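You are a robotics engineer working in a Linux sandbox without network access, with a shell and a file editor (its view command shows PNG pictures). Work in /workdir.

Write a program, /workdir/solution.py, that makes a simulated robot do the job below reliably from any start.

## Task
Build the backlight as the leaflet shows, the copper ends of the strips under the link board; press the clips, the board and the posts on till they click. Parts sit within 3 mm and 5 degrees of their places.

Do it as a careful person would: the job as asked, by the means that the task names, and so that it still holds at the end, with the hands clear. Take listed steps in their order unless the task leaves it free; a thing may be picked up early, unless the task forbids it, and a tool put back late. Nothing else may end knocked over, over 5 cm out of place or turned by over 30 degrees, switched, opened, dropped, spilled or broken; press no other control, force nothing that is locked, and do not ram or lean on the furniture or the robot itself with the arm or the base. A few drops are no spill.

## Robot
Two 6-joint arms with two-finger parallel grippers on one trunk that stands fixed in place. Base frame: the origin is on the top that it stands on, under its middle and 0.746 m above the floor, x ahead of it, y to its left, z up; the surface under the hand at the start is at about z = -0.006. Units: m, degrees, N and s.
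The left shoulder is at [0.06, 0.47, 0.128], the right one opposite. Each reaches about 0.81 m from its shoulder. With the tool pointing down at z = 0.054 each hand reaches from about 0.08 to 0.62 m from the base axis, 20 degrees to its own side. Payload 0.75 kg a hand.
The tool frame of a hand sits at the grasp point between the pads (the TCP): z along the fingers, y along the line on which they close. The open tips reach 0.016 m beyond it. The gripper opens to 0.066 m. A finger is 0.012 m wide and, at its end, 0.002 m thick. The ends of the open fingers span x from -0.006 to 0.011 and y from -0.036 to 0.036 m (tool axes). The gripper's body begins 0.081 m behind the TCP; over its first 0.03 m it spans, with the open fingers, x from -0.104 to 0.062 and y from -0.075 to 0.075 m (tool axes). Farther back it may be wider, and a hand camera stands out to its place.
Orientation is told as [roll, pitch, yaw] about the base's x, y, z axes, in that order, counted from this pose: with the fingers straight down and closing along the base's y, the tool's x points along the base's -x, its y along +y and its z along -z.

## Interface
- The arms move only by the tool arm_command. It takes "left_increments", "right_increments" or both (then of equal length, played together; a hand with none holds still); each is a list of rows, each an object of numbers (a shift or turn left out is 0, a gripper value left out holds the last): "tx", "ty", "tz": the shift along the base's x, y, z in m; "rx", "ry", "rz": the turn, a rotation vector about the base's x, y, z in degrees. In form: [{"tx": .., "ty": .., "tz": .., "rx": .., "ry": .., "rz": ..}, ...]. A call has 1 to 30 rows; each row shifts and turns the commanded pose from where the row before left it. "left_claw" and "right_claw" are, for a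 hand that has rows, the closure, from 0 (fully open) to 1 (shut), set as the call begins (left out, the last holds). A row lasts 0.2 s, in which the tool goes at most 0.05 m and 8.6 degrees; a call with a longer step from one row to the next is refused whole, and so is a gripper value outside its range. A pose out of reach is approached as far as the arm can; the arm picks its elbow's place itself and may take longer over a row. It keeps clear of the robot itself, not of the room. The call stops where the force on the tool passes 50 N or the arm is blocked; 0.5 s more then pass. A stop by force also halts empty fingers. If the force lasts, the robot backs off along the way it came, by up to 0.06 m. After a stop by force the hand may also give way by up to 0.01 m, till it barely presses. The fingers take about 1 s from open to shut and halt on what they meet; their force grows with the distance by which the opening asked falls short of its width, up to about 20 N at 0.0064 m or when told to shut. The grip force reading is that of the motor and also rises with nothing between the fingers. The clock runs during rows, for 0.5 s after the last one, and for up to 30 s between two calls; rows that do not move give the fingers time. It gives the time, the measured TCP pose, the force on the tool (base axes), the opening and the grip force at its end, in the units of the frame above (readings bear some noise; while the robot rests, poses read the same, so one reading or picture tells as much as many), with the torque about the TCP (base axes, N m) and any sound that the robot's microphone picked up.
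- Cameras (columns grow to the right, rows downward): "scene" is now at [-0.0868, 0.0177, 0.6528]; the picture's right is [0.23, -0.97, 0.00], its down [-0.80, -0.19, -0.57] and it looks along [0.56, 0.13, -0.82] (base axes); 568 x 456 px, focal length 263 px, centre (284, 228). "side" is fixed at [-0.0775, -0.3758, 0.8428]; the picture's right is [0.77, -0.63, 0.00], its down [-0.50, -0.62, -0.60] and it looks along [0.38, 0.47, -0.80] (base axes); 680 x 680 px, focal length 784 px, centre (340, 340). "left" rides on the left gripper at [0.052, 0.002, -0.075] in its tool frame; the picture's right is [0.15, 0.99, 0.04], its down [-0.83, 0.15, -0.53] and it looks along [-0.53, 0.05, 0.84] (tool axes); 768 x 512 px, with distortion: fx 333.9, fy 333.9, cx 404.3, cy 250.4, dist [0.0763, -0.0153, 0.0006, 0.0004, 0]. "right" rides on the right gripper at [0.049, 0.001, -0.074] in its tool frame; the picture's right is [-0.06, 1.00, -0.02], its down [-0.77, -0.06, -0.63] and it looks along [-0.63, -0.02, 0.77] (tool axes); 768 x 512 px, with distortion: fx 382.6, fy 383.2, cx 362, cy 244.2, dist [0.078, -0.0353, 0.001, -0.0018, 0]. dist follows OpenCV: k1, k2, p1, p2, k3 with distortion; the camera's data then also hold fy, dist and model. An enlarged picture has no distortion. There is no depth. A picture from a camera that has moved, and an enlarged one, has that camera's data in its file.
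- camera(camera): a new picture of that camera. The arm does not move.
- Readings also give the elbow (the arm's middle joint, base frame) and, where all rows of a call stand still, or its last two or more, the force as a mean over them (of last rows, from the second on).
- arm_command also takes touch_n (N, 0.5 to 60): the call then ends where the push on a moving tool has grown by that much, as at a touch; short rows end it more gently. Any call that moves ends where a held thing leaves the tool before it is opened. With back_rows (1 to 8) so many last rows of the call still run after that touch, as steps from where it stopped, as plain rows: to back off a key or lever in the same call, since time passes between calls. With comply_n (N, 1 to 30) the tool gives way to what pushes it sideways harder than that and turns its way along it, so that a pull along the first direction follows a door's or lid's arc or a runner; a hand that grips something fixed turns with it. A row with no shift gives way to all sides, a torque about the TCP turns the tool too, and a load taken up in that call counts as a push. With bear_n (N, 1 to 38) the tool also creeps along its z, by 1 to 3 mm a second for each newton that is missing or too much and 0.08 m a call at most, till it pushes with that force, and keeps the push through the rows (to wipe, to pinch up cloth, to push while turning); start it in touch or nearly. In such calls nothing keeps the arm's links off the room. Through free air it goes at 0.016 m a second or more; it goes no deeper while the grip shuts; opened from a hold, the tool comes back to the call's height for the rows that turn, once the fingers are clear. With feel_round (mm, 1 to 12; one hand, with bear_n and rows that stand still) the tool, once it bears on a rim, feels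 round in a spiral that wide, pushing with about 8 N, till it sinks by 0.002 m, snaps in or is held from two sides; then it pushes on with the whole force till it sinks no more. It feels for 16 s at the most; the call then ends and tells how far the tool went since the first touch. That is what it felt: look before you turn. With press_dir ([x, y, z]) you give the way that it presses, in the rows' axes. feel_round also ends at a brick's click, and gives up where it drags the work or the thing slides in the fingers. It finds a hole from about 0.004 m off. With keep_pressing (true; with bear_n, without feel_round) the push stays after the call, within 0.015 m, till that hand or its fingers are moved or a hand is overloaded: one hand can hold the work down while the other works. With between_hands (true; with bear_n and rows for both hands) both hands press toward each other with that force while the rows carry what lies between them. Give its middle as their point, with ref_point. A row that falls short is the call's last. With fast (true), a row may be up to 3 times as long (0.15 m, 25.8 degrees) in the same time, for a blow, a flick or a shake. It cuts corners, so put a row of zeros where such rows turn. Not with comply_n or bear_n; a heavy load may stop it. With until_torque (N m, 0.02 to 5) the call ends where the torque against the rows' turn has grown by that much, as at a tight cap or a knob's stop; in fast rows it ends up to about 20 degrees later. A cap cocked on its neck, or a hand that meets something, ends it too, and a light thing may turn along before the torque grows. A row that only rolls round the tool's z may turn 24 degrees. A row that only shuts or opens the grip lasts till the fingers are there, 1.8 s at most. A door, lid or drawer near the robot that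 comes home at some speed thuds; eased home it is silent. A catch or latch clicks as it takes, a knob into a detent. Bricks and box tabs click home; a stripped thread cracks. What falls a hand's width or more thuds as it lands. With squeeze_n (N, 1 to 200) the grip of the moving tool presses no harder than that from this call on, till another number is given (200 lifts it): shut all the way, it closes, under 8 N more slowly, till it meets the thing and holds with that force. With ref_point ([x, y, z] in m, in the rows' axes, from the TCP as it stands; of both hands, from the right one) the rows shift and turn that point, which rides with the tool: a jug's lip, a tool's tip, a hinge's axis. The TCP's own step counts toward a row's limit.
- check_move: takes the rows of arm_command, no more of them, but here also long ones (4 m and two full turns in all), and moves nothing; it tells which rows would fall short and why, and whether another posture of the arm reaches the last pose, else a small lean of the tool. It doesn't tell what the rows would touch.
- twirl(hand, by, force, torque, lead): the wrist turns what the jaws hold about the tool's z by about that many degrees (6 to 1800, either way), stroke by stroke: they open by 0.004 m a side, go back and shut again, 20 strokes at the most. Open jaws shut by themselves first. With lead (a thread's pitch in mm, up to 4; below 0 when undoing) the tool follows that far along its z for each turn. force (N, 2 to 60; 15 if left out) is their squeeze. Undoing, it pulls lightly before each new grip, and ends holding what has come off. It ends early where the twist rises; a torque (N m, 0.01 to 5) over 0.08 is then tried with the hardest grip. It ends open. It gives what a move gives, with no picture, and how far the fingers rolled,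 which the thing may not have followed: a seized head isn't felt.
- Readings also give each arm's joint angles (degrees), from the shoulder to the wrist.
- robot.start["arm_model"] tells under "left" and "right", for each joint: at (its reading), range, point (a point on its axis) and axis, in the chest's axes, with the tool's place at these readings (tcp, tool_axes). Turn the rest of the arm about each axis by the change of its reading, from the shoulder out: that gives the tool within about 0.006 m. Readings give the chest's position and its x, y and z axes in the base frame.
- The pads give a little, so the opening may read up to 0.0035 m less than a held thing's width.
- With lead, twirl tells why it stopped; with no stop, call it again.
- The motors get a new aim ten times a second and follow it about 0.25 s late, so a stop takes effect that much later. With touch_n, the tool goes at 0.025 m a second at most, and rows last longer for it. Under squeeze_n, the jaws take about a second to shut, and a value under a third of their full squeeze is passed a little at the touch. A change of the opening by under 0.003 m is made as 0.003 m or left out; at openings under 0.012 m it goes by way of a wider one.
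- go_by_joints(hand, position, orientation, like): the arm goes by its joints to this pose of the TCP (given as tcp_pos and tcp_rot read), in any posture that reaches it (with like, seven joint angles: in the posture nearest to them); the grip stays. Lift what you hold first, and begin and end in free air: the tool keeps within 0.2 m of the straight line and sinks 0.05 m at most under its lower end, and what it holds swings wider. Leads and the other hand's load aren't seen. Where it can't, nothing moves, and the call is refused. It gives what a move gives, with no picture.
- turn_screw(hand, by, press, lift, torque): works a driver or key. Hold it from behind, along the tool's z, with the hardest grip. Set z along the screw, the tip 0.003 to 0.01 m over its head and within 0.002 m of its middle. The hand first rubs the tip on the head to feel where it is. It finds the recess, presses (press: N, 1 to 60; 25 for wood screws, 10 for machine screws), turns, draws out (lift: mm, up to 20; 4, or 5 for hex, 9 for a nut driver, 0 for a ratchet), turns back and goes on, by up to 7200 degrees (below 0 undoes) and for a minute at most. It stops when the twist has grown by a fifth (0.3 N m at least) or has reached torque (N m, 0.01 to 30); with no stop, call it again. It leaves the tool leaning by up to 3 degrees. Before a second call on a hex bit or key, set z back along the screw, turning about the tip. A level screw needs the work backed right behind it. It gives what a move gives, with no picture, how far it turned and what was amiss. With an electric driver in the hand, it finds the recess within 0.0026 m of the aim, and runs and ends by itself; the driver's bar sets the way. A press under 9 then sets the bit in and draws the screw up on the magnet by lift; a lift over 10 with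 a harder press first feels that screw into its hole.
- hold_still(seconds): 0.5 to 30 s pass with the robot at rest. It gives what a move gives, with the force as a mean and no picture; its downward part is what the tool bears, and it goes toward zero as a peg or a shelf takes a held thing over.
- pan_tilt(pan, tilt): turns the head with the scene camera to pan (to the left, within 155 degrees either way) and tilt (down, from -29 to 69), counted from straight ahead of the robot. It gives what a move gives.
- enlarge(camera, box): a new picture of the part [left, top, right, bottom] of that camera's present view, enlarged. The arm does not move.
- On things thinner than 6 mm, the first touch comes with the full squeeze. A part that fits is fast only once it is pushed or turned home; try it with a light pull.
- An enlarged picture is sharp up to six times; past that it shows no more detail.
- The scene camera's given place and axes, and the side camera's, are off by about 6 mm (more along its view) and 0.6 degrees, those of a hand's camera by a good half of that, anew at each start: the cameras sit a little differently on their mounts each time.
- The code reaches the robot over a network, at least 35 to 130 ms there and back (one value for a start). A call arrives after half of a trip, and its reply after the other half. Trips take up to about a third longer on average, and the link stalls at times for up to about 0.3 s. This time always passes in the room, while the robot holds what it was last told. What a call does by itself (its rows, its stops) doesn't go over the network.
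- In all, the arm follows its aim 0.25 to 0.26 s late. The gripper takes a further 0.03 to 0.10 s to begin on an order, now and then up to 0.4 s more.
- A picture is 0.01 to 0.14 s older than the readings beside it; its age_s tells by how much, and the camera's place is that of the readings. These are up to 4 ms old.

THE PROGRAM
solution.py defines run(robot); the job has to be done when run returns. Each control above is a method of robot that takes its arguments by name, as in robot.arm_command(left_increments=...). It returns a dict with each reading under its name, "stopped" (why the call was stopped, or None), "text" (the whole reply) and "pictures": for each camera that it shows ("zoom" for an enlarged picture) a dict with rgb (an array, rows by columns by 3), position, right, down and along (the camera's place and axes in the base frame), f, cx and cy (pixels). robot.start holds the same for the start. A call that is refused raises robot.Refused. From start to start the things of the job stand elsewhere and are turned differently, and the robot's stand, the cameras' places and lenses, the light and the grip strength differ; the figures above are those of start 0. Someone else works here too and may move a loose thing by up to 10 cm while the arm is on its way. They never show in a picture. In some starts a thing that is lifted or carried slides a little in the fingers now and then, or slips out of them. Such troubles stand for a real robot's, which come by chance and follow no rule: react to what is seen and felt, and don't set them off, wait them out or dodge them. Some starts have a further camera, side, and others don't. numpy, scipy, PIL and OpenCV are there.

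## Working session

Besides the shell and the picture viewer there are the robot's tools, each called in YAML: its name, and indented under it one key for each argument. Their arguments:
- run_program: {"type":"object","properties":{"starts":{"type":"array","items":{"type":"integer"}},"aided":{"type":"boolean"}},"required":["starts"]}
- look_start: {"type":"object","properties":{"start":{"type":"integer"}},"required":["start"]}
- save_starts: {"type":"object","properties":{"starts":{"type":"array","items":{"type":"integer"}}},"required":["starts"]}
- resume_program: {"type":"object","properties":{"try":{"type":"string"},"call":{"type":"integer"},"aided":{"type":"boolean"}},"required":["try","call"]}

Start 0 reads:
t: 0.0
left_tcp_pos: [0.3473, 0.059, 0.2305]
left_tcp_rot: [1.1, 0.9, -0.4]
left_ft_force: [-0.4, 0.2, -0.7]
left_torque: [-0.01, 0.03, -0.01]
left_gripper_width: 0.066
left_grip_force: 0.0
left_joint angles: [55.0, 34.8, 0.0, 37.8, 0.1, 108.9, 54.6]
left_elbow: [0.1859, 0.2898, 0.3401]
right_tcp_pos: [0.2826, -0.2137, 0.3228]
right_tcp_rot: [-0.9, 0.8, 0.0]
right_ft_force: [-0.9, -0.4, 0.0]
right_torque: [0.01, 0.0, -0.01]
right_gripper_width: 0.066
right_grip_force: 0.0
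right_joint angles: [49.0, -0.1, 0.0, 71.8, 0.0, 109.5, 48.9]
right_elbow: [0.0989, -0.4259, 0.428]
chest position: [0.0, -0.0, 0.128]
chest axes: [[1.0, -0.0002, 0.0], [0.0002, 1.0, 0.0], [0.0, 0.0, 1.0]]
head pan, tilt: [13.6, 55.1]
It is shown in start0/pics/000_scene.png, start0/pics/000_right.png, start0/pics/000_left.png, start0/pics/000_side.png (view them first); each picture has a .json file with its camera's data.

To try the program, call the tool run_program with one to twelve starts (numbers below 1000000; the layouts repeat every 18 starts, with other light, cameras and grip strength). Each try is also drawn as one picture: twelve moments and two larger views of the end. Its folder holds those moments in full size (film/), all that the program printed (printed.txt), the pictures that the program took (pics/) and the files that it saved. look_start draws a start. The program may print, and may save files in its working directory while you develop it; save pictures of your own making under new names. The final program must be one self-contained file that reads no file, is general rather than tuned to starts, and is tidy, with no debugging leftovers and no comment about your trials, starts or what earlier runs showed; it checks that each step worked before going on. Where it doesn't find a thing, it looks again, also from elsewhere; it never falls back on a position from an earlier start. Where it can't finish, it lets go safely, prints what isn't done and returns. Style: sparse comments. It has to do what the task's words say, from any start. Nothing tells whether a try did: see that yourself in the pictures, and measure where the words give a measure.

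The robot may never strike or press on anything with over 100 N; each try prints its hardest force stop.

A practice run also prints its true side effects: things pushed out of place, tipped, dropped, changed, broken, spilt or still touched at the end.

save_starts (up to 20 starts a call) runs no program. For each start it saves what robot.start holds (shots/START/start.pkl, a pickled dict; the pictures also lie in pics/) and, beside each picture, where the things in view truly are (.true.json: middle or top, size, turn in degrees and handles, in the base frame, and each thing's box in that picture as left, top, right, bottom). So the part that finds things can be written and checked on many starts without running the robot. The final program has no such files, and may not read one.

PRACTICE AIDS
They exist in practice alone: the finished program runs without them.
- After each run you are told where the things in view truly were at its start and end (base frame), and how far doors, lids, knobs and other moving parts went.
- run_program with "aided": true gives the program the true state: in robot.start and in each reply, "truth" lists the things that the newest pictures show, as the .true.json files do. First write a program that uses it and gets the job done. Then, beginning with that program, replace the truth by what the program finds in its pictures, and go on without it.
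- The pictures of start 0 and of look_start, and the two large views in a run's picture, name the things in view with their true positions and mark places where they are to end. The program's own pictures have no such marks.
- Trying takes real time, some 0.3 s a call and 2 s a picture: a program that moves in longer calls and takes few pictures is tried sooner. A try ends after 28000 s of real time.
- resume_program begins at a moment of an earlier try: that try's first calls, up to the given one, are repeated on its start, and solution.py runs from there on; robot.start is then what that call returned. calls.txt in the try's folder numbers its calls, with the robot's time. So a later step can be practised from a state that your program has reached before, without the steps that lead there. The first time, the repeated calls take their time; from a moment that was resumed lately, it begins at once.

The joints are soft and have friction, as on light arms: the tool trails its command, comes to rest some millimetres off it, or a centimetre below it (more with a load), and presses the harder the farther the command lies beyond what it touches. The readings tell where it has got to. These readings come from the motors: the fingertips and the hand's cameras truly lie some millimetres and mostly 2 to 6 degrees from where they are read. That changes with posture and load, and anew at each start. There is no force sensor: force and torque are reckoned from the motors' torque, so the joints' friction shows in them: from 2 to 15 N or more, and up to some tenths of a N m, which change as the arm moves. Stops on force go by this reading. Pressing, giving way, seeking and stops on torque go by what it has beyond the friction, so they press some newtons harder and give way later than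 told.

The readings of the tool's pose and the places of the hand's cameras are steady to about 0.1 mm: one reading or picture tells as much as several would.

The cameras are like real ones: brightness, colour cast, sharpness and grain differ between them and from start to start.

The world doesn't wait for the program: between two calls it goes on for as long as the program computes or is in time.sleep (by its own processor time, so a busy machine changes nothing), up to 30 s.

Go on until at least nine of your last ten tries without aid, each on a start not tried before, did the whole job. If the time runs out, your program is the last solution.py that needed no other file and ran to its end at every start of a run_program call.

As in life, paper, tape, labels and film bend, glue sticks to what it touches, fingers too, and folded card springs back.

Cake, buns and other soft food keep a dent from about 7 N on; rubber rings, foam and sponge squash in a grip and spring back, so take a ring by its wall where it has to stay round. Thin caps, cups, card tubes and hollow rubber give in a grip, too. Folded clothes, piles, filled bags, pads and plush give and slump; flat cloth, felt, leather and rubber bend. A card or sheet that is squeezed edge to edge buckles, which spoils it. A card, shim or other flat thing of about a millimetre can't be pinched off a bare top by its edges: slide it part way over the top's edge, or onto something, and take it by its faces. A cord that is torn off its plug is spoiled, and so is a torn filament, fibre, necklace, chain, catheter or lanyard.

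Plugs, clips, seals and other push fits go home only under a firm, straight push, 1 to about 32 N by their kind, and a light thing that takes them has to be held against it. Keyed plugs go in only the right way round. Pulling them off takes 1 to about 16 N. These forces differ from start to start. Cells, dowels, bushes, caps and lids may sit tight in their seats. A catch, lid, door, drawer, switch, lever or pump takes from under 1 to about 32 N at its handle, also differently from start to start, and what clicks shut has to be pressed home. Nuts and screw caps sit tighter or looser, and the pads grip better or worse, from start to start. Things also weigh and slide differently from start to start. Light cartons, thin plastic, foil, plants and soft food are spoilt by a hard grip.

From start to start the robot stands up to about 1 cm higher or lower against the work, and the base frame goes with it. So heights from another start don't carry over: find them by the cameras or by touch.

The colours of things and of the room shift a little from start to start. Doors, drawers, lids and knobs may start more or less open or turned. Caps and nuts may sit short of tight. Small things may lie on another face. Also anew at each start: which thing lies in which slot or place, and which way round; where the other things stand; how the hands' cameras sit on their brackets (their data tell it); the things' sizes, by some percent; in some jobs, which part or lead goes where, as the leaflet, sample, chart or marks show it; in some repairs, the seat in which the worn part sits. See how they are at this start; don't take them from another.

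```bash
cd /workdir; ls -laR . | head -50; cat start0/pics/*.json; nproc; free -g; python3 -V
```

```text
.:
total 16
drwxr-xr-x  4 agent agent 4096 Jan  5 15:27 .
drwxr-xr-x 22 root  root  4096 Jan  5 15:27 ..
drwxr-xr-x  2 agent agent 4096 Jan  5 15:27 pics
drwxr-xr-x  3 agent agent 4096 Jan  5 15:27 start0

./pics:
total 8
drwxr-xr-x 2 agent agent 4096 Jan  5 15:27 .
drwxr-xr-x 4 agent agent 4096 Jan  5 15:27 ..

./start0:
total 12
drwxr-xr-x 3 agent agent 4096 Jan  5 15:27 .
drwxr-xr-x 4 agent agent 4096 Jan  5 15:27 ..
drwxr-xr-x 2 agent agent 4096 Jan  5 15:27 pics

./start0/pics:
total 2100
drwxr-xr-x 2 agent agent   4096 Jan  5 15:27 .
drwxr-xr-x 3 agent agent   4096 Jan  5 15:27 ..
-rw-r--r-- 1 agent agent    277 Jan  1  1970 000_left.json
-rw-r--r-- 1 agent agent 491359 Jan  1  1970 000_left.png
-rw-r--r-- 1 agent agent    275 Jan  1  1970 000_right.json
-rw-r--r-- 1 agent agent 559158 Jan  1  1970 000_right.png
-rw-r--r-- 1 agent agent    199 Jan  1  1970 000_scene.json
-rw-r--r-- 1 agent agent 358034 Jan  1  1970 000_scene.png
-rw-r--r-- 1 agent agent    200 Jan  1  1970 000_side.json
-rw-r--r-- 1 agent agent 709864 Jan  1  1970 000_side.png
{"position": [0.2957, 0.0608, 0.3058], "right": [-0.1432, 0.9895, -0.0216], "down": [0.8416, 0.1332, 0.5235], "along": [0.5209, 0.0568, -0.8518], "f": 333.9, "cx": 404.3, "cy": 250.4, "fy": 333.9, "dist": [0.0763, -0.0153, 0.0006, 0.0004, 0], "model": "radial", "age_s": 0.019}{"position": [0.2344, -0.2121, 0.3982], "right": [0.0638, 0.998, 0.0037], "down": [0.7815, -0.0523, 0.6217], "along": [0.6206, -0.0368, -0.7833], "f": 382.6, "cx": 362.0, "cy": 244.2, "fy": 383.2, "dist": [0.078, -0.0353, 0.001, -0.0018, 0], "model": "radial", "age_s": 0.03}{"position": [-0.0868, 0.0177, 0.6528], "right": [0.2346, -0.9721, 0.0], "down":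 [-0.7969, -0.1923, -0.5727], "along": [0.5567, 0.1343, -0.8198], "f": 262.7, "cx": 284.0, "cy": 228.0, "age_s": 0.024}{"position": [-0.0775, -0.3758, 0.8428], "right": [0.7747, -0.6324, 0.0], "down": [-0.5041, -0.6175, -0.6038], "along": [0.3818, 0.4678, -0.7971], "f": 784.1, "cx": 340.0, "cy": 340.0, "age_s": 0.059}2
               total        used        free      shared  buff/cache   available
Mem:               3           0           3           0           0           3
Swap:              0           0           0
Python 3.13.15
```

View /workdir/start0/pics/000_scene.png

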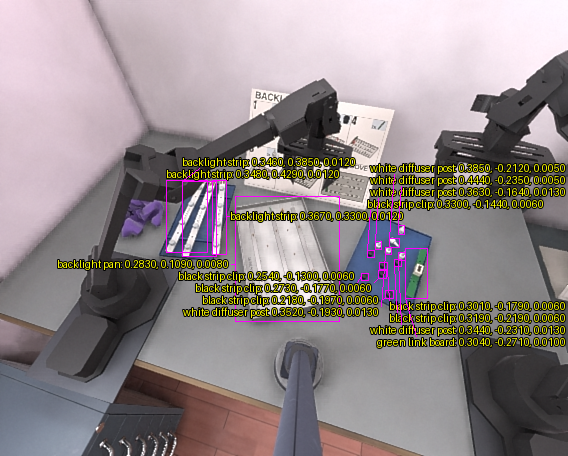

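View /workdir/start0/pics/000_right.png

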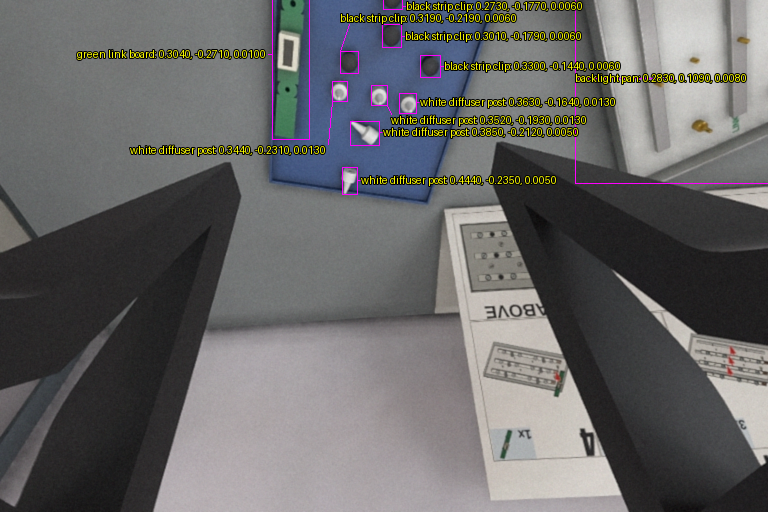

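View /workdir/start0/pics/000_left.png

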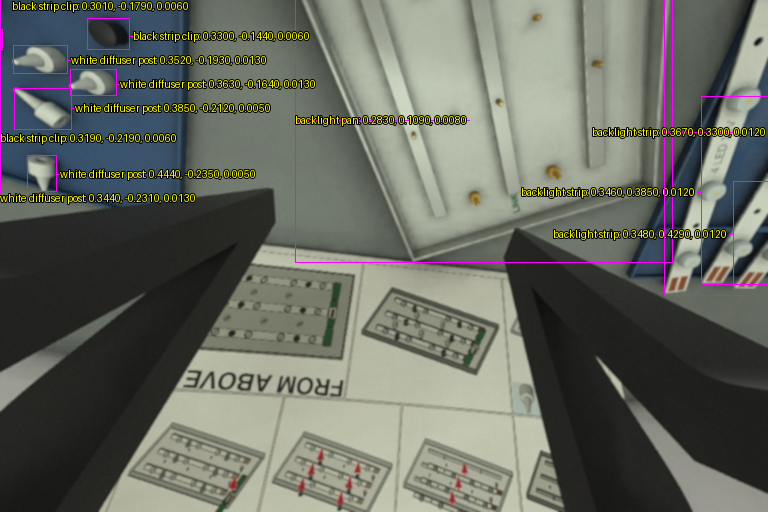

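View /workdir/start0/pics/000_side.png

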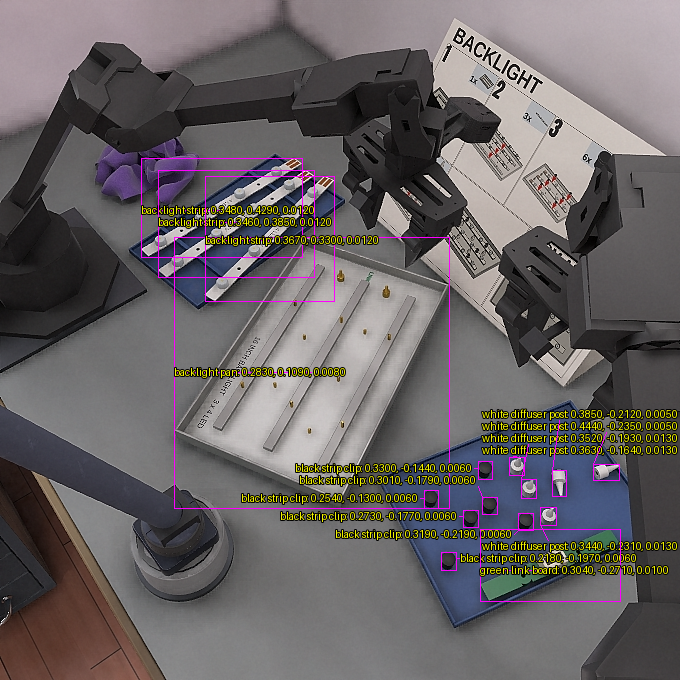

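save_starts:
  starts: [0,1,2,3,4,5,6,7,8,9,10,11,12,13,14,15,16,17,18,19]

```text
shots/0: start.pkl, pics/000_scene.true.json, pics/000_right.true.json, pics/000_left.true.json, pics/000_side.true.json
shots/1: start.pkl, pics/000_scene.true.json, pics/000_right.true.json, pics/000_left.true.json, pics/000_side.true.json
shots/2: start.pkl, pics/000_scene.true.json, pics/000_right.true.json, pics/000_left.true.json, pics/000_side.true.json
shots/3: start.pkl, pics/000_scene.true.json, pics/000_right.true.json, pics/000_left.true.json, pics/000_side.true.json
shots/4: start.pkl, pics/000_scene.true.json, pics/000_right.true.json, pics/000_left.true.json, pics/000_side.true.json
shots/5: start.pkl, pics/000_scene.true.json, pics/000_right.true.json, pics/000_left.true.json, pics/000_side.true.json
shots/6: start.pkl, pics/000_scene.true.json, pics/000_right.true.json, pics/000_left.true.json, pics/000_side.true.json
shots/7: start.pkl, pics/000_scene.true.json, pics/000_right.true.json, pics/000_left.true.json, pics/000_side.true.json
shots/8: start.pkl, pics/000_scene.true.json, pics/000_right.true.json, pics/000_left.true.json, pics/000_side.true.json
shots/9: start.pkl, pics/000_scene.true.json, pics/000_right.true.json, pics/000_left.true.json, pics/000_side.true.json
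shots/10: start.pkl, pics/000_scene.true.json, pics/000_right.true.json, pics/000_left.true.json, pics/000_side.true.json
shots/11: start.pkl, pics/000_scene.true.json, pics/000_right.true.json, pics/000_left.true.json, pics/000_side.true.json
shots/12: start.pkl, pics/000_scene.true.json, pics/000_right.true.json, pics/000_left.true.json, pics/000_side.true.json
shots/13: start.pkl, pics/000_scene.true.json, pics/000_right.true.json, pics/000_left.true.json, pics/000_side.true.json
shots/14: start.pkl, pics/000_scene.true.json, pics/000_right.true.json, pics/000_left.true.json, pics/000_side.true.json
shots/15: start.pkl, pics/000_scene.true.json, pics/000_right.true.json, pics/000_left.true.json, pics/000_side.true.json
shots/16: start.pkl, pics/000_scene.true.json, pics/000_right.true.json, pics/000_left.true.json, pics/000_side.true.json
shots/17: start.pkl, pics/000_scene.true.json, pics/000_right.true.json, pics/000_left.true.json, pics/000_side.true.json
shots/18: start.pkl, pics/000_scene.true.json, pics/000_right.true.json, pics/000_left.true.json, pics/000_side.true.json
shots/19: start.pkl, pics/000_scene.true.json, pics/000_right.true.json, pics/000_left.true.json, pics/000_side.true.json
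```

```bash
cd /workdir; ls -R shots/0; cat shots/0/pics/000_scene.true.json; python3 -c "
import pickle
d=pickle.load(open('shots/0/start.pkl','rb'))
for k,v in d.items():
    if k=='pictures':
        for c,p in v.items():
            print(c,{a:(b if a!='rgb' else b.shape) for a,b in p.items()})
    else: print(k,repr(v))
"; pip list 2>/dev/null
```

```text
shots/0:
pics
start.pkl

shots/0/pics:
000_left.json
000_left.png
000_left.true.json
000_right.json
000_right.png
000_right.true.json
000_scene.json
000_scene.png
000_scene.true.json
000_side.json
000_side.png
000_side.true.json
{"time_s": 0.0, "things": [{"name": "backlight pan", "centre": [0.283, 0.109, 0.008], "size": [0.361, 0.223, 0.028], "yaw": -154.0, "tilt": 0, "foot_top_z": [-0.006, 0.022], "box": [235, 196, 339, 321]}, {"name": "backlight strip", "centre": [0.348, 0.429, 0.012], "size": [0.298, 0.019, 0.011], "yaw": -176.0, "tilt": 0, "foot_top_z": [0.006, 0.017], "box": [166, 180, 207, 252]}, {"name": "backlight strip", "centre": [0.346, 0.385, 0.012], "size": [0.298, 0.019, 0.011], "yaw": -173.0, "tilt": 0, "foot_top_z": [0.006, 0.017], "box": [182, 181, 216, 256]}, {"name": "backlight strip", "centre": [0.367, 0.33, 0.012], "size": [0.298, 0.019, 0.011], "yaw": -163.0, "tilt": 0, "foot_top_z": [0.006, 0.017], "box": [212, 180, 226, 254]}, {"name": "black strip clip", "centre": [0.254, -0.13, 0.006], "size": [0.016, 0.016, 0.016], "yaw": 130.0, "tilt": 0, "foot_top_z": [-0.002, 0.014], "box": [361, 273, 368, 280]}, {"name": "black strip clip", "centre": [0.273, -0.177, 0.006], "size": [0.016, 0.016, 0.016], "yaw": 80.0, "tilt": 0, "foot_top_z": [-0.002, 0.014], "box": [378, 270, 386, 278]}, {"name": "black strip clip", "centre": [0.218, -0.197, 0.006], "size": [0.016, 0.016, 0.016], "yaw": -140.0, "tilt":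 0, "foot_top_z": [-0.002, 0.014], "box": [385, 290, 393, 298]}, {"name": "black strip clip", "centre": [0.33, -0.144, 0.006], "size": [0.016, 0.016, 0.016], "yaw": -161.0, "tilt": 0, "foot_top_z": [-0.002, 0.014], "box": [367, 250, 374, 257]}, {"name": "black strip clip", "centre": [0.301, -0.179, 0.006], "size": [0.016, 0.016, 0.016], "yaw": 114.0, "tilt": 0, "foot_top_z": [-0.002, 0.014], "box": [379, 262, 387, 269]}, {"name": "black strip clip", "centre": [0.319, -0.219, 0.006], "size": [0.016, 0.016, 0.016], "yaw": -1.0, "tilt": 0, "foot_top_z": [-0.002, 0.014], "box": [394, 259, 401, 266]}, {"name": "white diffuser post", "centre": [0.363, -0.164, 0.013], "size": [0.015, 0.015, 0.03], "yaw": 87.0, "tilt": 0, "foot_top_z": [-0.002, 0.028], "box": [375, 241, 381, 249]}, {"name": "white diffuser post", "centre": [0.352, -0.193, 0.013], "size": [0.015, 0.015, 0.03], "yaw": -118.0, "tilt": 0, "foot_top_z": [-0.002, 0.028], "box": [385, 247, 391, 254]}, {"name": "white diffuser post", "centre": [0.344, -0.231, 0.013], "size": [0.015, 0.015, 0.03], "yaw": 166.0, "tilt": 0, "foot_top_z": [-0.002, 0.028], "box": [398, 252, 405, 260]}, {"name": "white diffuser post", "centre": [0.444, -0.235, 0.005], "size": [0.015, 0.015, 0.03], "yaw": -112.0, "tilt": 90, "foot_top_z": [-0.002, 0.013], "box": [398, 225, 404, 234]}, {"name": "white diffuser post", "centre": [0.385, -0.212, 0.005], "size": [0.015, 0.015, 0.03], "yaw": -81.0, "tilt": 90, "foot_top_z": [-0.002, 0.013], "box": [389, 238, 399, 247]}, {"name": "green link board", "centre": [0.304, -0.271, 0.01], "size": [0.019, 0.166, 0.024], "yaw": 73.0, "tilt": 0, "foot_top_z": [-0.002, 0.022], "box": [405, 248, 427, 298]}]}stopped None
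text 't: 0.0\nleft_tcp_pos: [0.3473, 0.059, 0.2305]\nleft_tcp_rot: [1.1, 0.9, -0.4]\nleft_ft_force: [-0.4, 0.2, -0.7]\nleft_torque: [-0.01, 0.03, -0.01]\nleft_gripper_width: 0.066\nleft_grip_force: 0.0\nleft_joint angles: [55.0, 34.8, 0.0, 37.8, 0.1, 108.9, 54.6]\nleft_elbow: [0.1859, 0.2898, 0.3401]\nright_tcp_pos: [0.2826, -0.2137, 0.3228]\nright_tcp_rot: [-0.9, 0.8, 0.0]\nright_ft_force: [-0.9, -0.4, 0.0]\nright_torque: [0.01, 0.0, -0.01]\nright_gripper_width: 0.066\nright_grip_force: 0.0\nright_joint angles: [49.0, -0.1, 0.0, 71.8, 0.0, 109.5, 48.9]\nright_elbow: [0.0989, -0.4259, 0.428]\nchest position: [0.0, -0.0, 0.128]\nchest axes: [[1.0, -0.0002, 0.0], [0.0002, 1.0, 0.0], [0.0, 0.0, 1.0]]\nhead pan, tilt: [13.6, 55.1]'
t 0.0
left_tcp_pos [0.3473, 0.059, 0.2305]
left_tcp_rot [1.1, 0.9, -0.4]
left_ft_force [-0.4, 0.2, -0.7]
left_torque [-0.01, 0.03, -0.01]
left_gripper_width 0.066
left_grip_force 0.0
left_joint angles [55.0, 34.8, 0.0, 37.8, 0.1, 108.9, 54.6]
left_elbow [0.1859, 0.2898, 0.3401]
right_tcp_pos [0.2826, -0.2137, 0.3228]
right_tcp_rot [-0.9, 0.8, 0.0]
right_ft_force [-0.9, -0.4, 0.0]
right_torque [0.01, 0.0, -0.01]
right_gripper_width 0.066
right_grip_force 0.0
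right_joint angles [49.0, -0.1, 0.0, 71.8, 0.0, 109.5, 48.9]
right_elbow [0.0989, -0.4259, 0.428]
chest position [0.0, -0.0, 0.128]
chest axes [[1.0, -0.0002, 0.0], [0.0002, 1.0, 0.0], [0.0, 0.0, 1.0]]
head pan, tilt [13.6, 55.1]
scene {'position': array([-0.0868,  0.0177,  0.6528]), 'right': array([ 0.2346, -0.9721,  0.    ]), 'down': array([-0.7969, -0.1923, -0.5727]), 'along': array([ 0.5567,  0.1343, -0.8198]), 'f': 262.7, 'cx': 284.0, 'cy': 228.0, 'age_s': 0.024, 'rgb': (456, 568, 3)}
right {'position': array([ 0.2344, -0.2121,  0.3982]), 'right': array([0.0638, 0.998 , 0.0037]), 'down': array([ 0.7815, -0.0523,  0.6217]), 'along': array([ 0.6206, -0.0368, -0.7833]), 'f': 382.6, 'cx': 362.0, 'cy': 244.2, 'fy': 383.2, 'dist': array([ 0.078 , -0.0353,  0.001 , -0.0018,  0.    ]), 'model': 'radial', 'age_s': 0.03, 'rgb': (512, 768, 3)}
left {'position': array([0.2957, 0.0608, 0.3058]), 'right': array([-0.1432,  0.9895, -0.0216]), 'down': array([0.8416, 0.1332, 0.5235]), 'along': array([ 0.5209,  0.0568, -0.8518]), 'f': 333.9, 'cx': 404.3, 'cy': 250.4, 'fy': 333.9, 'dist': array([ 0.0763, -0.0153,  0.0006,  0.0004,  0.    ]), 'model': 'radial', 'age_s': 0.019, 'rgb': (512, 768, 3)}
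side {'position': array([-0.0775, -0.3758,  0.8428]), 'right': array([ 0.7747, -0.6324,  0.    ]), 'down': array([-0.5041, -0.6175, -0.6038]), 'along': array([ 0.3818,  0.4678, -0.7971]), 'f': 784.1, 'cx': 340.0, 'cy': 340.0, 'age_s': 0.059, 'rgb': (680, 680, 3)}
arm_model {'left': {'at': [55.01, 34.78, 0.01, 37.81, 0.08, 108.87, 54.57], 'range': [[-175.0, 175.0], [-104.0, 70.0], [0.0, 0.0], [2.0, 178.0], [-175.0, 175.0], [-105.0, 126.0], [-175.0, 175.0]], 'point': [[0.06, 0.47, -0.048], [0.06, 0.47, 0.0], [0.06, 0.47, 0.0], [0.1862, 0.2897, 0.2125], [0.2956, 0.1334, 0.2723], [0.3503, 0.0552, 0.3022], [0.3487, 0.0573, 0.1975]], 'axis': [[0.0, 0.0, -1.0], [0.8193, 0.5734, 0.0], [0.0, 0.0, 0.0], [0.8193, 0.5734, 0.0], [-0.5471, 0.7818, -0.2992], [0.8195, 0.573, -0.0014], [0.0158, -0.0201, 0.9997]], 'slides': [False, False, False, False, False, False, False], 'tcp': [0.3472, 0.0592, 0.1025], 'tool_axes': [[-0.9999, 0.0073, 0.0151], [0.0076, 0.9998, 0.02], [-0.015, 0.0201, -0.9997]]}, 'right': {'at': [49.02, -0.13, 0.0, 71.81, 0.0, 109.53, 48.93], 'range': [[-175.0, 175.0], [-104.0, 70.0], [0.0, 0.0], [2.0, 178.0], [-175.0, 175.0], [-105.0, 126.0], [-175.0, 175.0]], 'point': [[0.06, -0.47, -0.048], [0.06, -0.47, 0.0], [0.06, -0.47, 0.0], [0.0986, -0.4256, 0.3002], [0.2231, -0.2822, 0.363], [0.2854, -0.2106, 0.3945], [0.2839, -0.2122, 0.2898]], 'axis': [[0.0, 0.0, 1.0], [-0.7549, 0.6558, 0.0], [0.0, 0.0, 0.0], [-0.7549, 0.6558, 0.0], [0.6226, 0.7167, 0.3143], [-0.755, 0.6558, 0.0001], [-0.0139, -0.0159, -0.9998]], 'slides': [False, False, False, False, False, False, False], 'tcp': [0.2827, -0.2137, 0.1948], 'tool_axes': [[-0.9999, -0.0007, 0.0131], [-0.0009, 0.9999, -0.0159], [-0.0131, -0.0159, -0.9998]]}}
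```

```bash
cd /workdir; cat > dump.py <<'E'
import pickle,json,glob,sys
import numpy as np
for s in map(int,sys.argv[1:]):
    d=pickle.load(open(f'shots/{s}/start.pkl','rb'))
    print('==',s,list(d['pictures']),d['left_tcp_pos'],d['right_tcp_pos'],d['head pan, tilt'], d['pictures']['scene']['position'],d['pictures']['scene']['f'], d['pictures']['side']['position'] if 'side' in d['pictures'] else None)
    seen={}
    for f in glob.glob(f'shots/{s}/pics/*.true.json'):
        for t in json.load(open(f))['things']:
            seen[(t['name'],tuple(t['centre']))]=t
    for k,t in sorted(seen.items()):
        print('  ',t['name'],t['centre'],t['size'],t['yaw'],t['tilt'],t['foot_top_z'],{a:b for a,b in t.items() if a not in('name','centre','size','yaw','tilt','foot_top_z','box')} or '')
E
python3 dump.py 1 2 3 4 5; python3 -c "
import numpy,scipy,cv2,PIL;print(numpy.__version__,scipy.__version__,cv2.__version__,PIL.__version__)"; python3 -c "import torch"; python3 -c "import matplotlib"; python3 -c "import sklearn"; which gcc g++ cc
```

```text
== 1 ['scene', 'right', 'left', 'side'] [0.287, -0.0006, 0.2019] [0.294, -0.2983, 0.3143] [1.4, 63.3] [-0.0946  0.0016  0.6426] 222.6 [-0.2902 -0.4864  0.741 ]
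   backlight pan [0.292, 0.069, 0.006] [0.348, 0.215, 0.027] -96.0 0 [-0.008, 0.019] 
   backlight strip [0.333, 0.341, 0.011] [0.287, 0.018, 0.011] 179.0 0 [0.006, 0.017] 
   backlight strip [0.334, 0.392, 0.011] [0.287, 0.018, 0.011] 175.0 0 [0.006, 0.017] 
   backlight strip [0.363, 0.297, 0.011] [0.287, 0.018, 0.011] -178.0 0 [0.006, 0.017] 
   black strip clip [0.158, -0.324, 0.004] [0.015, 0.015, 0.015] -113.0 0 [-0.003, 0.012] 
   black strip clip [0.178, -0.193, 0.004] [0.015, 0.015, 0.015] 51.0 0 [-0.003, 0.012] 
   black strip clip [0.181, -0.308, 0.004] [0.015, 0.015, 0.015] 140.0 0 [-0.003, 0.012] 
   black strip clip [0.201, -0.329, 0.004] [0.015, 0.015, 0.015] -77.0 0 [-0.003, 0.012] 
   black strip clip [0.257, -0.275, 0.004] [0.015, 0.015, 0.015] -58.0 0 [-0.003, 0.012] 
   black strip clip [0.273, -0.25, 0.004] [0.015, 0.015, 0.015] 166.0 0 [-0.003, 0.012] 
   green link board [0.246, -0.146, 0.001] [0.018, 0.16, 0.024] -94.0 94 [-0.009, 0.011] 
   white diffuser post [0.198, -0.244, 0.004] [0.014, 0.014, 0.029] -77.0 90 [-0.003, 0.011] 
   white diffuser post [0.222, -0.184, 0.004] [0.014, 0.014, 0.029] -90.0 90 [-0.003, 0.011] 
   white diffuser post [0.251, -0.312, 0.004] [0.014, 0.014, 0.029] 175.0 90 [-0.003, 0.011] 
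   white diffuser post [0.281, -0.365, 0.0] [0.014, 0.014, 0.029] -64.0 90 [-0.008, 0.007] 
   white diffuser post [0.406, -0.33, 0.0] [0.014, 0.014, 0.029] -78.0 90 [-0.008, 0.007] 
== 2 ['scene', 'right', 'left', 'side'] [0.3323, 0.1171, 0.2087] [0.2623, -0.1186, 0.2099] [12.3, 53.2] [-0.0843  0.0165  0.6553] 265.8 [ 0.4132 -0.6345  0.6244]
   backlight pan [0.312, 0.112, 0.01] [0.318, 0.196, 0.024] 2.0 0 [-0.002, 0.022] 
   backlight strip [0.31, 0.503, 0.016] [0.262, 0.017, 0.01] 179.0 0 [0.011, 0.021] 
   backlight strip [0.351, 0.387, 0.016] [0.262, 0.017, 0.01] 0.0 0 [0.011, 0.021] 
   backlight strip [0.352, 0.433, 0.016] [0.262, 0.017, 0.01] 175.0 0 [0.011, 0.021] 
   black strip clip [0.228, -0.198, 0.009] [0.014, 0.014, 0.014] 89.0 0 [0.002, 0.016] 
   black strip clip [0.24, -0.051, 0.005] [0.014, 0.014, 0.014] 48.0 0 [-0.002, 0.012] 
   black strip clip [0.251, -0.158, 0.009] [0.014, 0.014, 0.014] 65.0 0 [0.002, 0.016] 
   black strip clip [0.268, -0.112, 0.009] [0.014, 0.014, 0.014] 162.0 0 [0.002, 0.016] 
   black strip clip [0.328, -0.138, 0.009] [0.014, 0.014, 0.014] -176.0 0 [0.002, 0.016] 
   black strip clip [0.35, -0.101, 0.009] [0.014, 0.014, 0.014] 139.0 0 [0.002, 0.016] 
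   green link board [0.341, -0.243, 0.01] [0.017, 0.146, 0.022] -96.0 94 [0.001, 0.019] 
   white diffuser post [0.305, -0.197, 0.008] [0.013, 0.013, 0.026] -180.0 87 [-0.001, 0.017] 
   white diffuser post [0.385, -0.195, 0.015] [0.013, 0.013, 0.026] 112.0 0 [0.002, 0.028] 
   white diffuser post [0.386, -0.131, 0.015] [0.013, 0.013, 0.026] -7.0 0 [0.002, 0.028] 
   white diffuser post [0.428, -0.203, 0.008] [0.013, 0.013, 0.026] -70.0 90 [-0.001, 0.017] 
   white diffuser post [0.455, -0.094, 0.008] [0.013, 0.013, 0.026] -62.0 90 [-0.001, 0.017] 
== 3 ['scene', 'right', 'left', 'side'] [0.3432, 0.0765, 0.2072] [0.3492, -0.2291, 0.2526] [7.4, 58.5] [-0.0892  0.0091  0.6483] 284.8 [-0.3522 -0.4539  0.6111]
   backlight pan [0.329, 0.098, 0.01] [0.331, 0.204, 0.025] -95.0 0 [-0.002, 0.023] 
   backlight strip [0.376, 0.408, 0.016] [0.272, 0.018, 0.01] -180.0 0 [0.011, 0.021] 
   backlight strip [0.382, 0.331, 0.016] [0.272, 0.018, 0.01] 176.0 0 [0.011, 0.021] 
   backlight strip [0.382, 0.366, 0.016] [0.272, 0.018, 0.01] 175.0 0 [0.011, 0.021] 
   black strip clip [0.197, -0.186, 0.009] [0.015, 0.015, 0.015] -12.0 0 [0.002, 0.016] 
   black strip clip [0.207, -0.108, 0.005] [0.015, 0.015, 0.015] 136.0 0 [-0.002, 0.012] 
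   black strip clip [0.238, -0.192, 0.009] [0.015, 0.015, 0.015] -50.0 0 [0.002, 0.016] 
   black strip clip [0.255, -0.277, 0.009] [0.015, 0.015, 0.015] -66.0 0 [0.002, 0.016] 
   black strip clip [0.259, -0.104, 0.005] [0.015, 0.015, 0.015] 117.0 0 [-0.002, 0.012] 
   black strip clip [0.312, -0.123, 0.005] [0.015, 0.015, 0.015] 12.0 0 [-0.002, 0.012] 
   green link board [0.273, -0.322, 0.013] [0.018, 0.152, 0.022] 79.0 0 [0.002, 0.024] 
   white diffuser post [0.179, -0.271, 0.009] [0.014, 0.014, 0.027] 116.0 90 [0.002, 0.015] 
   white diffuser post [0.226, -0.234, 0.009] [0.014, 0.014, 0.027] 169.0 90 [0.002, 0.015] 
   white diffuser post [0.332, -0.2, 0.015] [0.014, 0.014, 0.027] 39.0 0 [0.002, 0.029] 
   white diffuser post [0.374, -0.324, 0.009] [0.014, 0.014, 0.027] -77.0 90 [0.002, 0.015] 
   white diffuser post [0.485, -0.226, 0.004] [0.014, 0.014, 0.027] -116.0 90 [-0.002, 0.011] 
== 4 ['scene', 'right', 'left', 'side'] [0.2797, 0.0713, 0.2669] [0.3539, -0.2194, 0.208] [16.1, 61.0] [-0.0943  0.019   0.6454] 219.8 [-0.2754 -0.4821  0.6251]
   backlight pan [0.299, 0.13, 0.009] [0.345, 0.213, 0.026] -5.0 0 [-0.005, 0.022] 
   backlight strip [0.324, 0.359, 0.014] [0.284, 0.018, 0.011] 175.0 0 [0.008, 0.019] 
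   backlight strip [0.328, 0.413, 0.014] [0.284, 0.018, 0.011] 180.0 0 [0.008, 0.019] 
   backlight strip [0.34, 0.46, 0.014] [0.284, 0.018, 0.011] -174.0 0 [0.008, 0.019] 
   black strip clip [0.197, -0.235, 0.007] [0.015, 0.015, 0.015] 144.0 0 [-0.001, 0.014] 
   black strip clip [0.215, -0.188, 0.007] [0.015, 0.015, 0.015] -80.0 0 [-0.001, 0.014] 
   black strip clip [0.291, -0.172, 0.007] [0.015, 0.015, 0.015] 116.0 0 [-0.001, 0.014] 
   black strip clip [0.302, -0.056, 0.003] [0.015, 0.015, 0.015] -110.0 0 [-0.005, 0.011] 
   black strip clip [0.309, -0.13, 0.007] [0.015, 0.015, 0.015] -48.0 0 [-0.001, 0.014] 
   black strip clip [0.327, -0.153, 0.007] [0.015, 0.015, 0.015] -73.0 0 [-0.001, 0.014] 
   green link board [0.31, -0.229, 0.011] [0.018, 0.158, 0.023] 91.0 0 [-0.001, 0.022] 
   white diffuser post [0.205, -0.085, 0.007] [0.014, 0.014, 0.028] -14.0 85 [-0.001, 0.016] 
   white diffuser post [0.255, -0.049, 0.002] [0.014, 0.014, 0.028] -58.0 90 [-0.005, 0.01] 
   white diffuser post [0.258, -0.153, 0.006] [0.014, 0.014, 0.028] 178.0 90 [-0.001, 0.013] 
   white diffuser post [0.359, -0.187, 0.013] [0.014, 0.014, 0.028] 112.0 0 [-0.001, 0.028] 
   white diffuser post [0.424, -0.185, 0.006] [0.014, 0.014, 0.028] 1.0 90 [-0.001, 0.013] 
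== 5 ['scene', 'right', 'left', 'side'] [0.3494, 0.0419, 0.204] [0.28, -0.3113, 0.3227] [4.1, 65.6] [-0.0978  0.0043  0.64  ] 236.3 [-0.1353 -0.496   0.8026]
   backlight pan [0.254, 0.057, 0.008] [0.33, 0.204, 0.025] -94.0 0 [-0.005, 0.021] 
   backlight strip [0.316, 0.296, 0.014] [0.271, 0.017, 0.01] 178.0 0 [0.009, 0.019] 
   backlight strip [0.317, 0.341, 0.014] [0.271, 0.017, 0.01] 179.0 0 [0.009, 0.019] 
   backlight strip [0.319, 0.386, 0.014] [0.271, 0.017, 0.01] 178.0 0 [0.009, 0.019] 
   black strip clip [0.162, -0.286, 0.007] [0.015, 0.015, 0.015] -98.0 0 [-0.001, 0.014] 
   black strip clip [0.166, -0.197, 0.007] [0.015, 0.015, 0.015] -7.0 0 [-0.001, 0.014] 
   black strip clip [0.172, -0.227, 0.007] [0.015, 0.015, 0.015] -175.0 0 [-0.001, 0.014] 
   black strip clip [0.199, -0.222, 0.007] [0.015, 0.015, 0.015] -156.0 0 [-0.001, 0.014] 
   black strip clip [0.214, -0.278, 0.007] [0.015, 0.015, 0.015] -105.0 0 [-0.001, 0.014] 
   black strip clip [0.257, -0.285, 0.007] [0.015, 0.015, 0.015] 46.0 0 [-0.001, 0.014] 
   green link board [0.269, -0.327, 0.01] [0.017, 0.151, 0.022] 85.0 0 [-0.001, 0.022] 
   white diffuser post [0.19, -0.136, 0.002] [0.014, 0.014, 0.027] 103.0 90 [-0.005, 0.009] 
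   white diffuser post [0.229, -0.171, 0.006] [0.014, 0.014, 0.027] 131.0 90 [-0.001, 0.013] 
   white diffuser post [0.289, -0.253, 0.013] [0.014, 0.014, 0.027] -31.0 0 [-0.001, 0.026] 
   white diffuser post [0.291, -0.162, 0.006] [0.014, 0.014, 0.027] -100.0 89 [-0.001, 0.013] 
   white diffuser post [0.395, -0.222, 0.002] [0.014, 0.014, 0.027] 66.0 90 [-0.005, 0.009] 
2.3.5 1.16.1 4.12.0 12.3.0Traceback (most recent call last):
  File "<string>", line 1, in <module>
    import torch
ModuleNotFoundError: No module named 'torch'
Traceback (most recent call last):
  File "<string>", line 1, in <module>
    import matplotlib
ModuleNotFoundError: No module named 'matplotlib'
Traceback (most recent call last):
  File "<string>", line 1, in <module>
    import sklearn
ModuleNotFoundError: No module named 'sklearn'
which: no gcc in (/usr/local/sbin:/usr/local/bin:/usr/sbin:/usr/bin:/sbin:/bin)
which: no g++ in (/usr/local/sbin:/usr/local/bin:/usr/sbin:/usr/bin:/sbin:/bin)
which: no cc in (/usr/local/sbin:/usr/local/bin:/usr/sbin:/usr/bin:/sbin:/bin)
```

```bash
cd /workdir; mkdir -p v; python3 -c "
import pickle,numpy as np,cv2
for n,(a,b) in enumerate([(0,9),(9,18)]):
    ims=[]
    for s in range(a,b):
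        d=pickle.load(open(f'shots/{s}/start.pkl','rb'))
        im=d['pictures']['scene']['rgb'].copy()
        cv2.putText(im,str(s),(5,25),0,0.8,(255,0,0),2)
        ims.append(im)
    g=np.vstack([np.hstack(ims[i:i+3]) for i in (0,3,6)])
    cv2.imwrite(f'v/scenes{n}.png',g[...,::-1])
"
```

```text
(no output)
```

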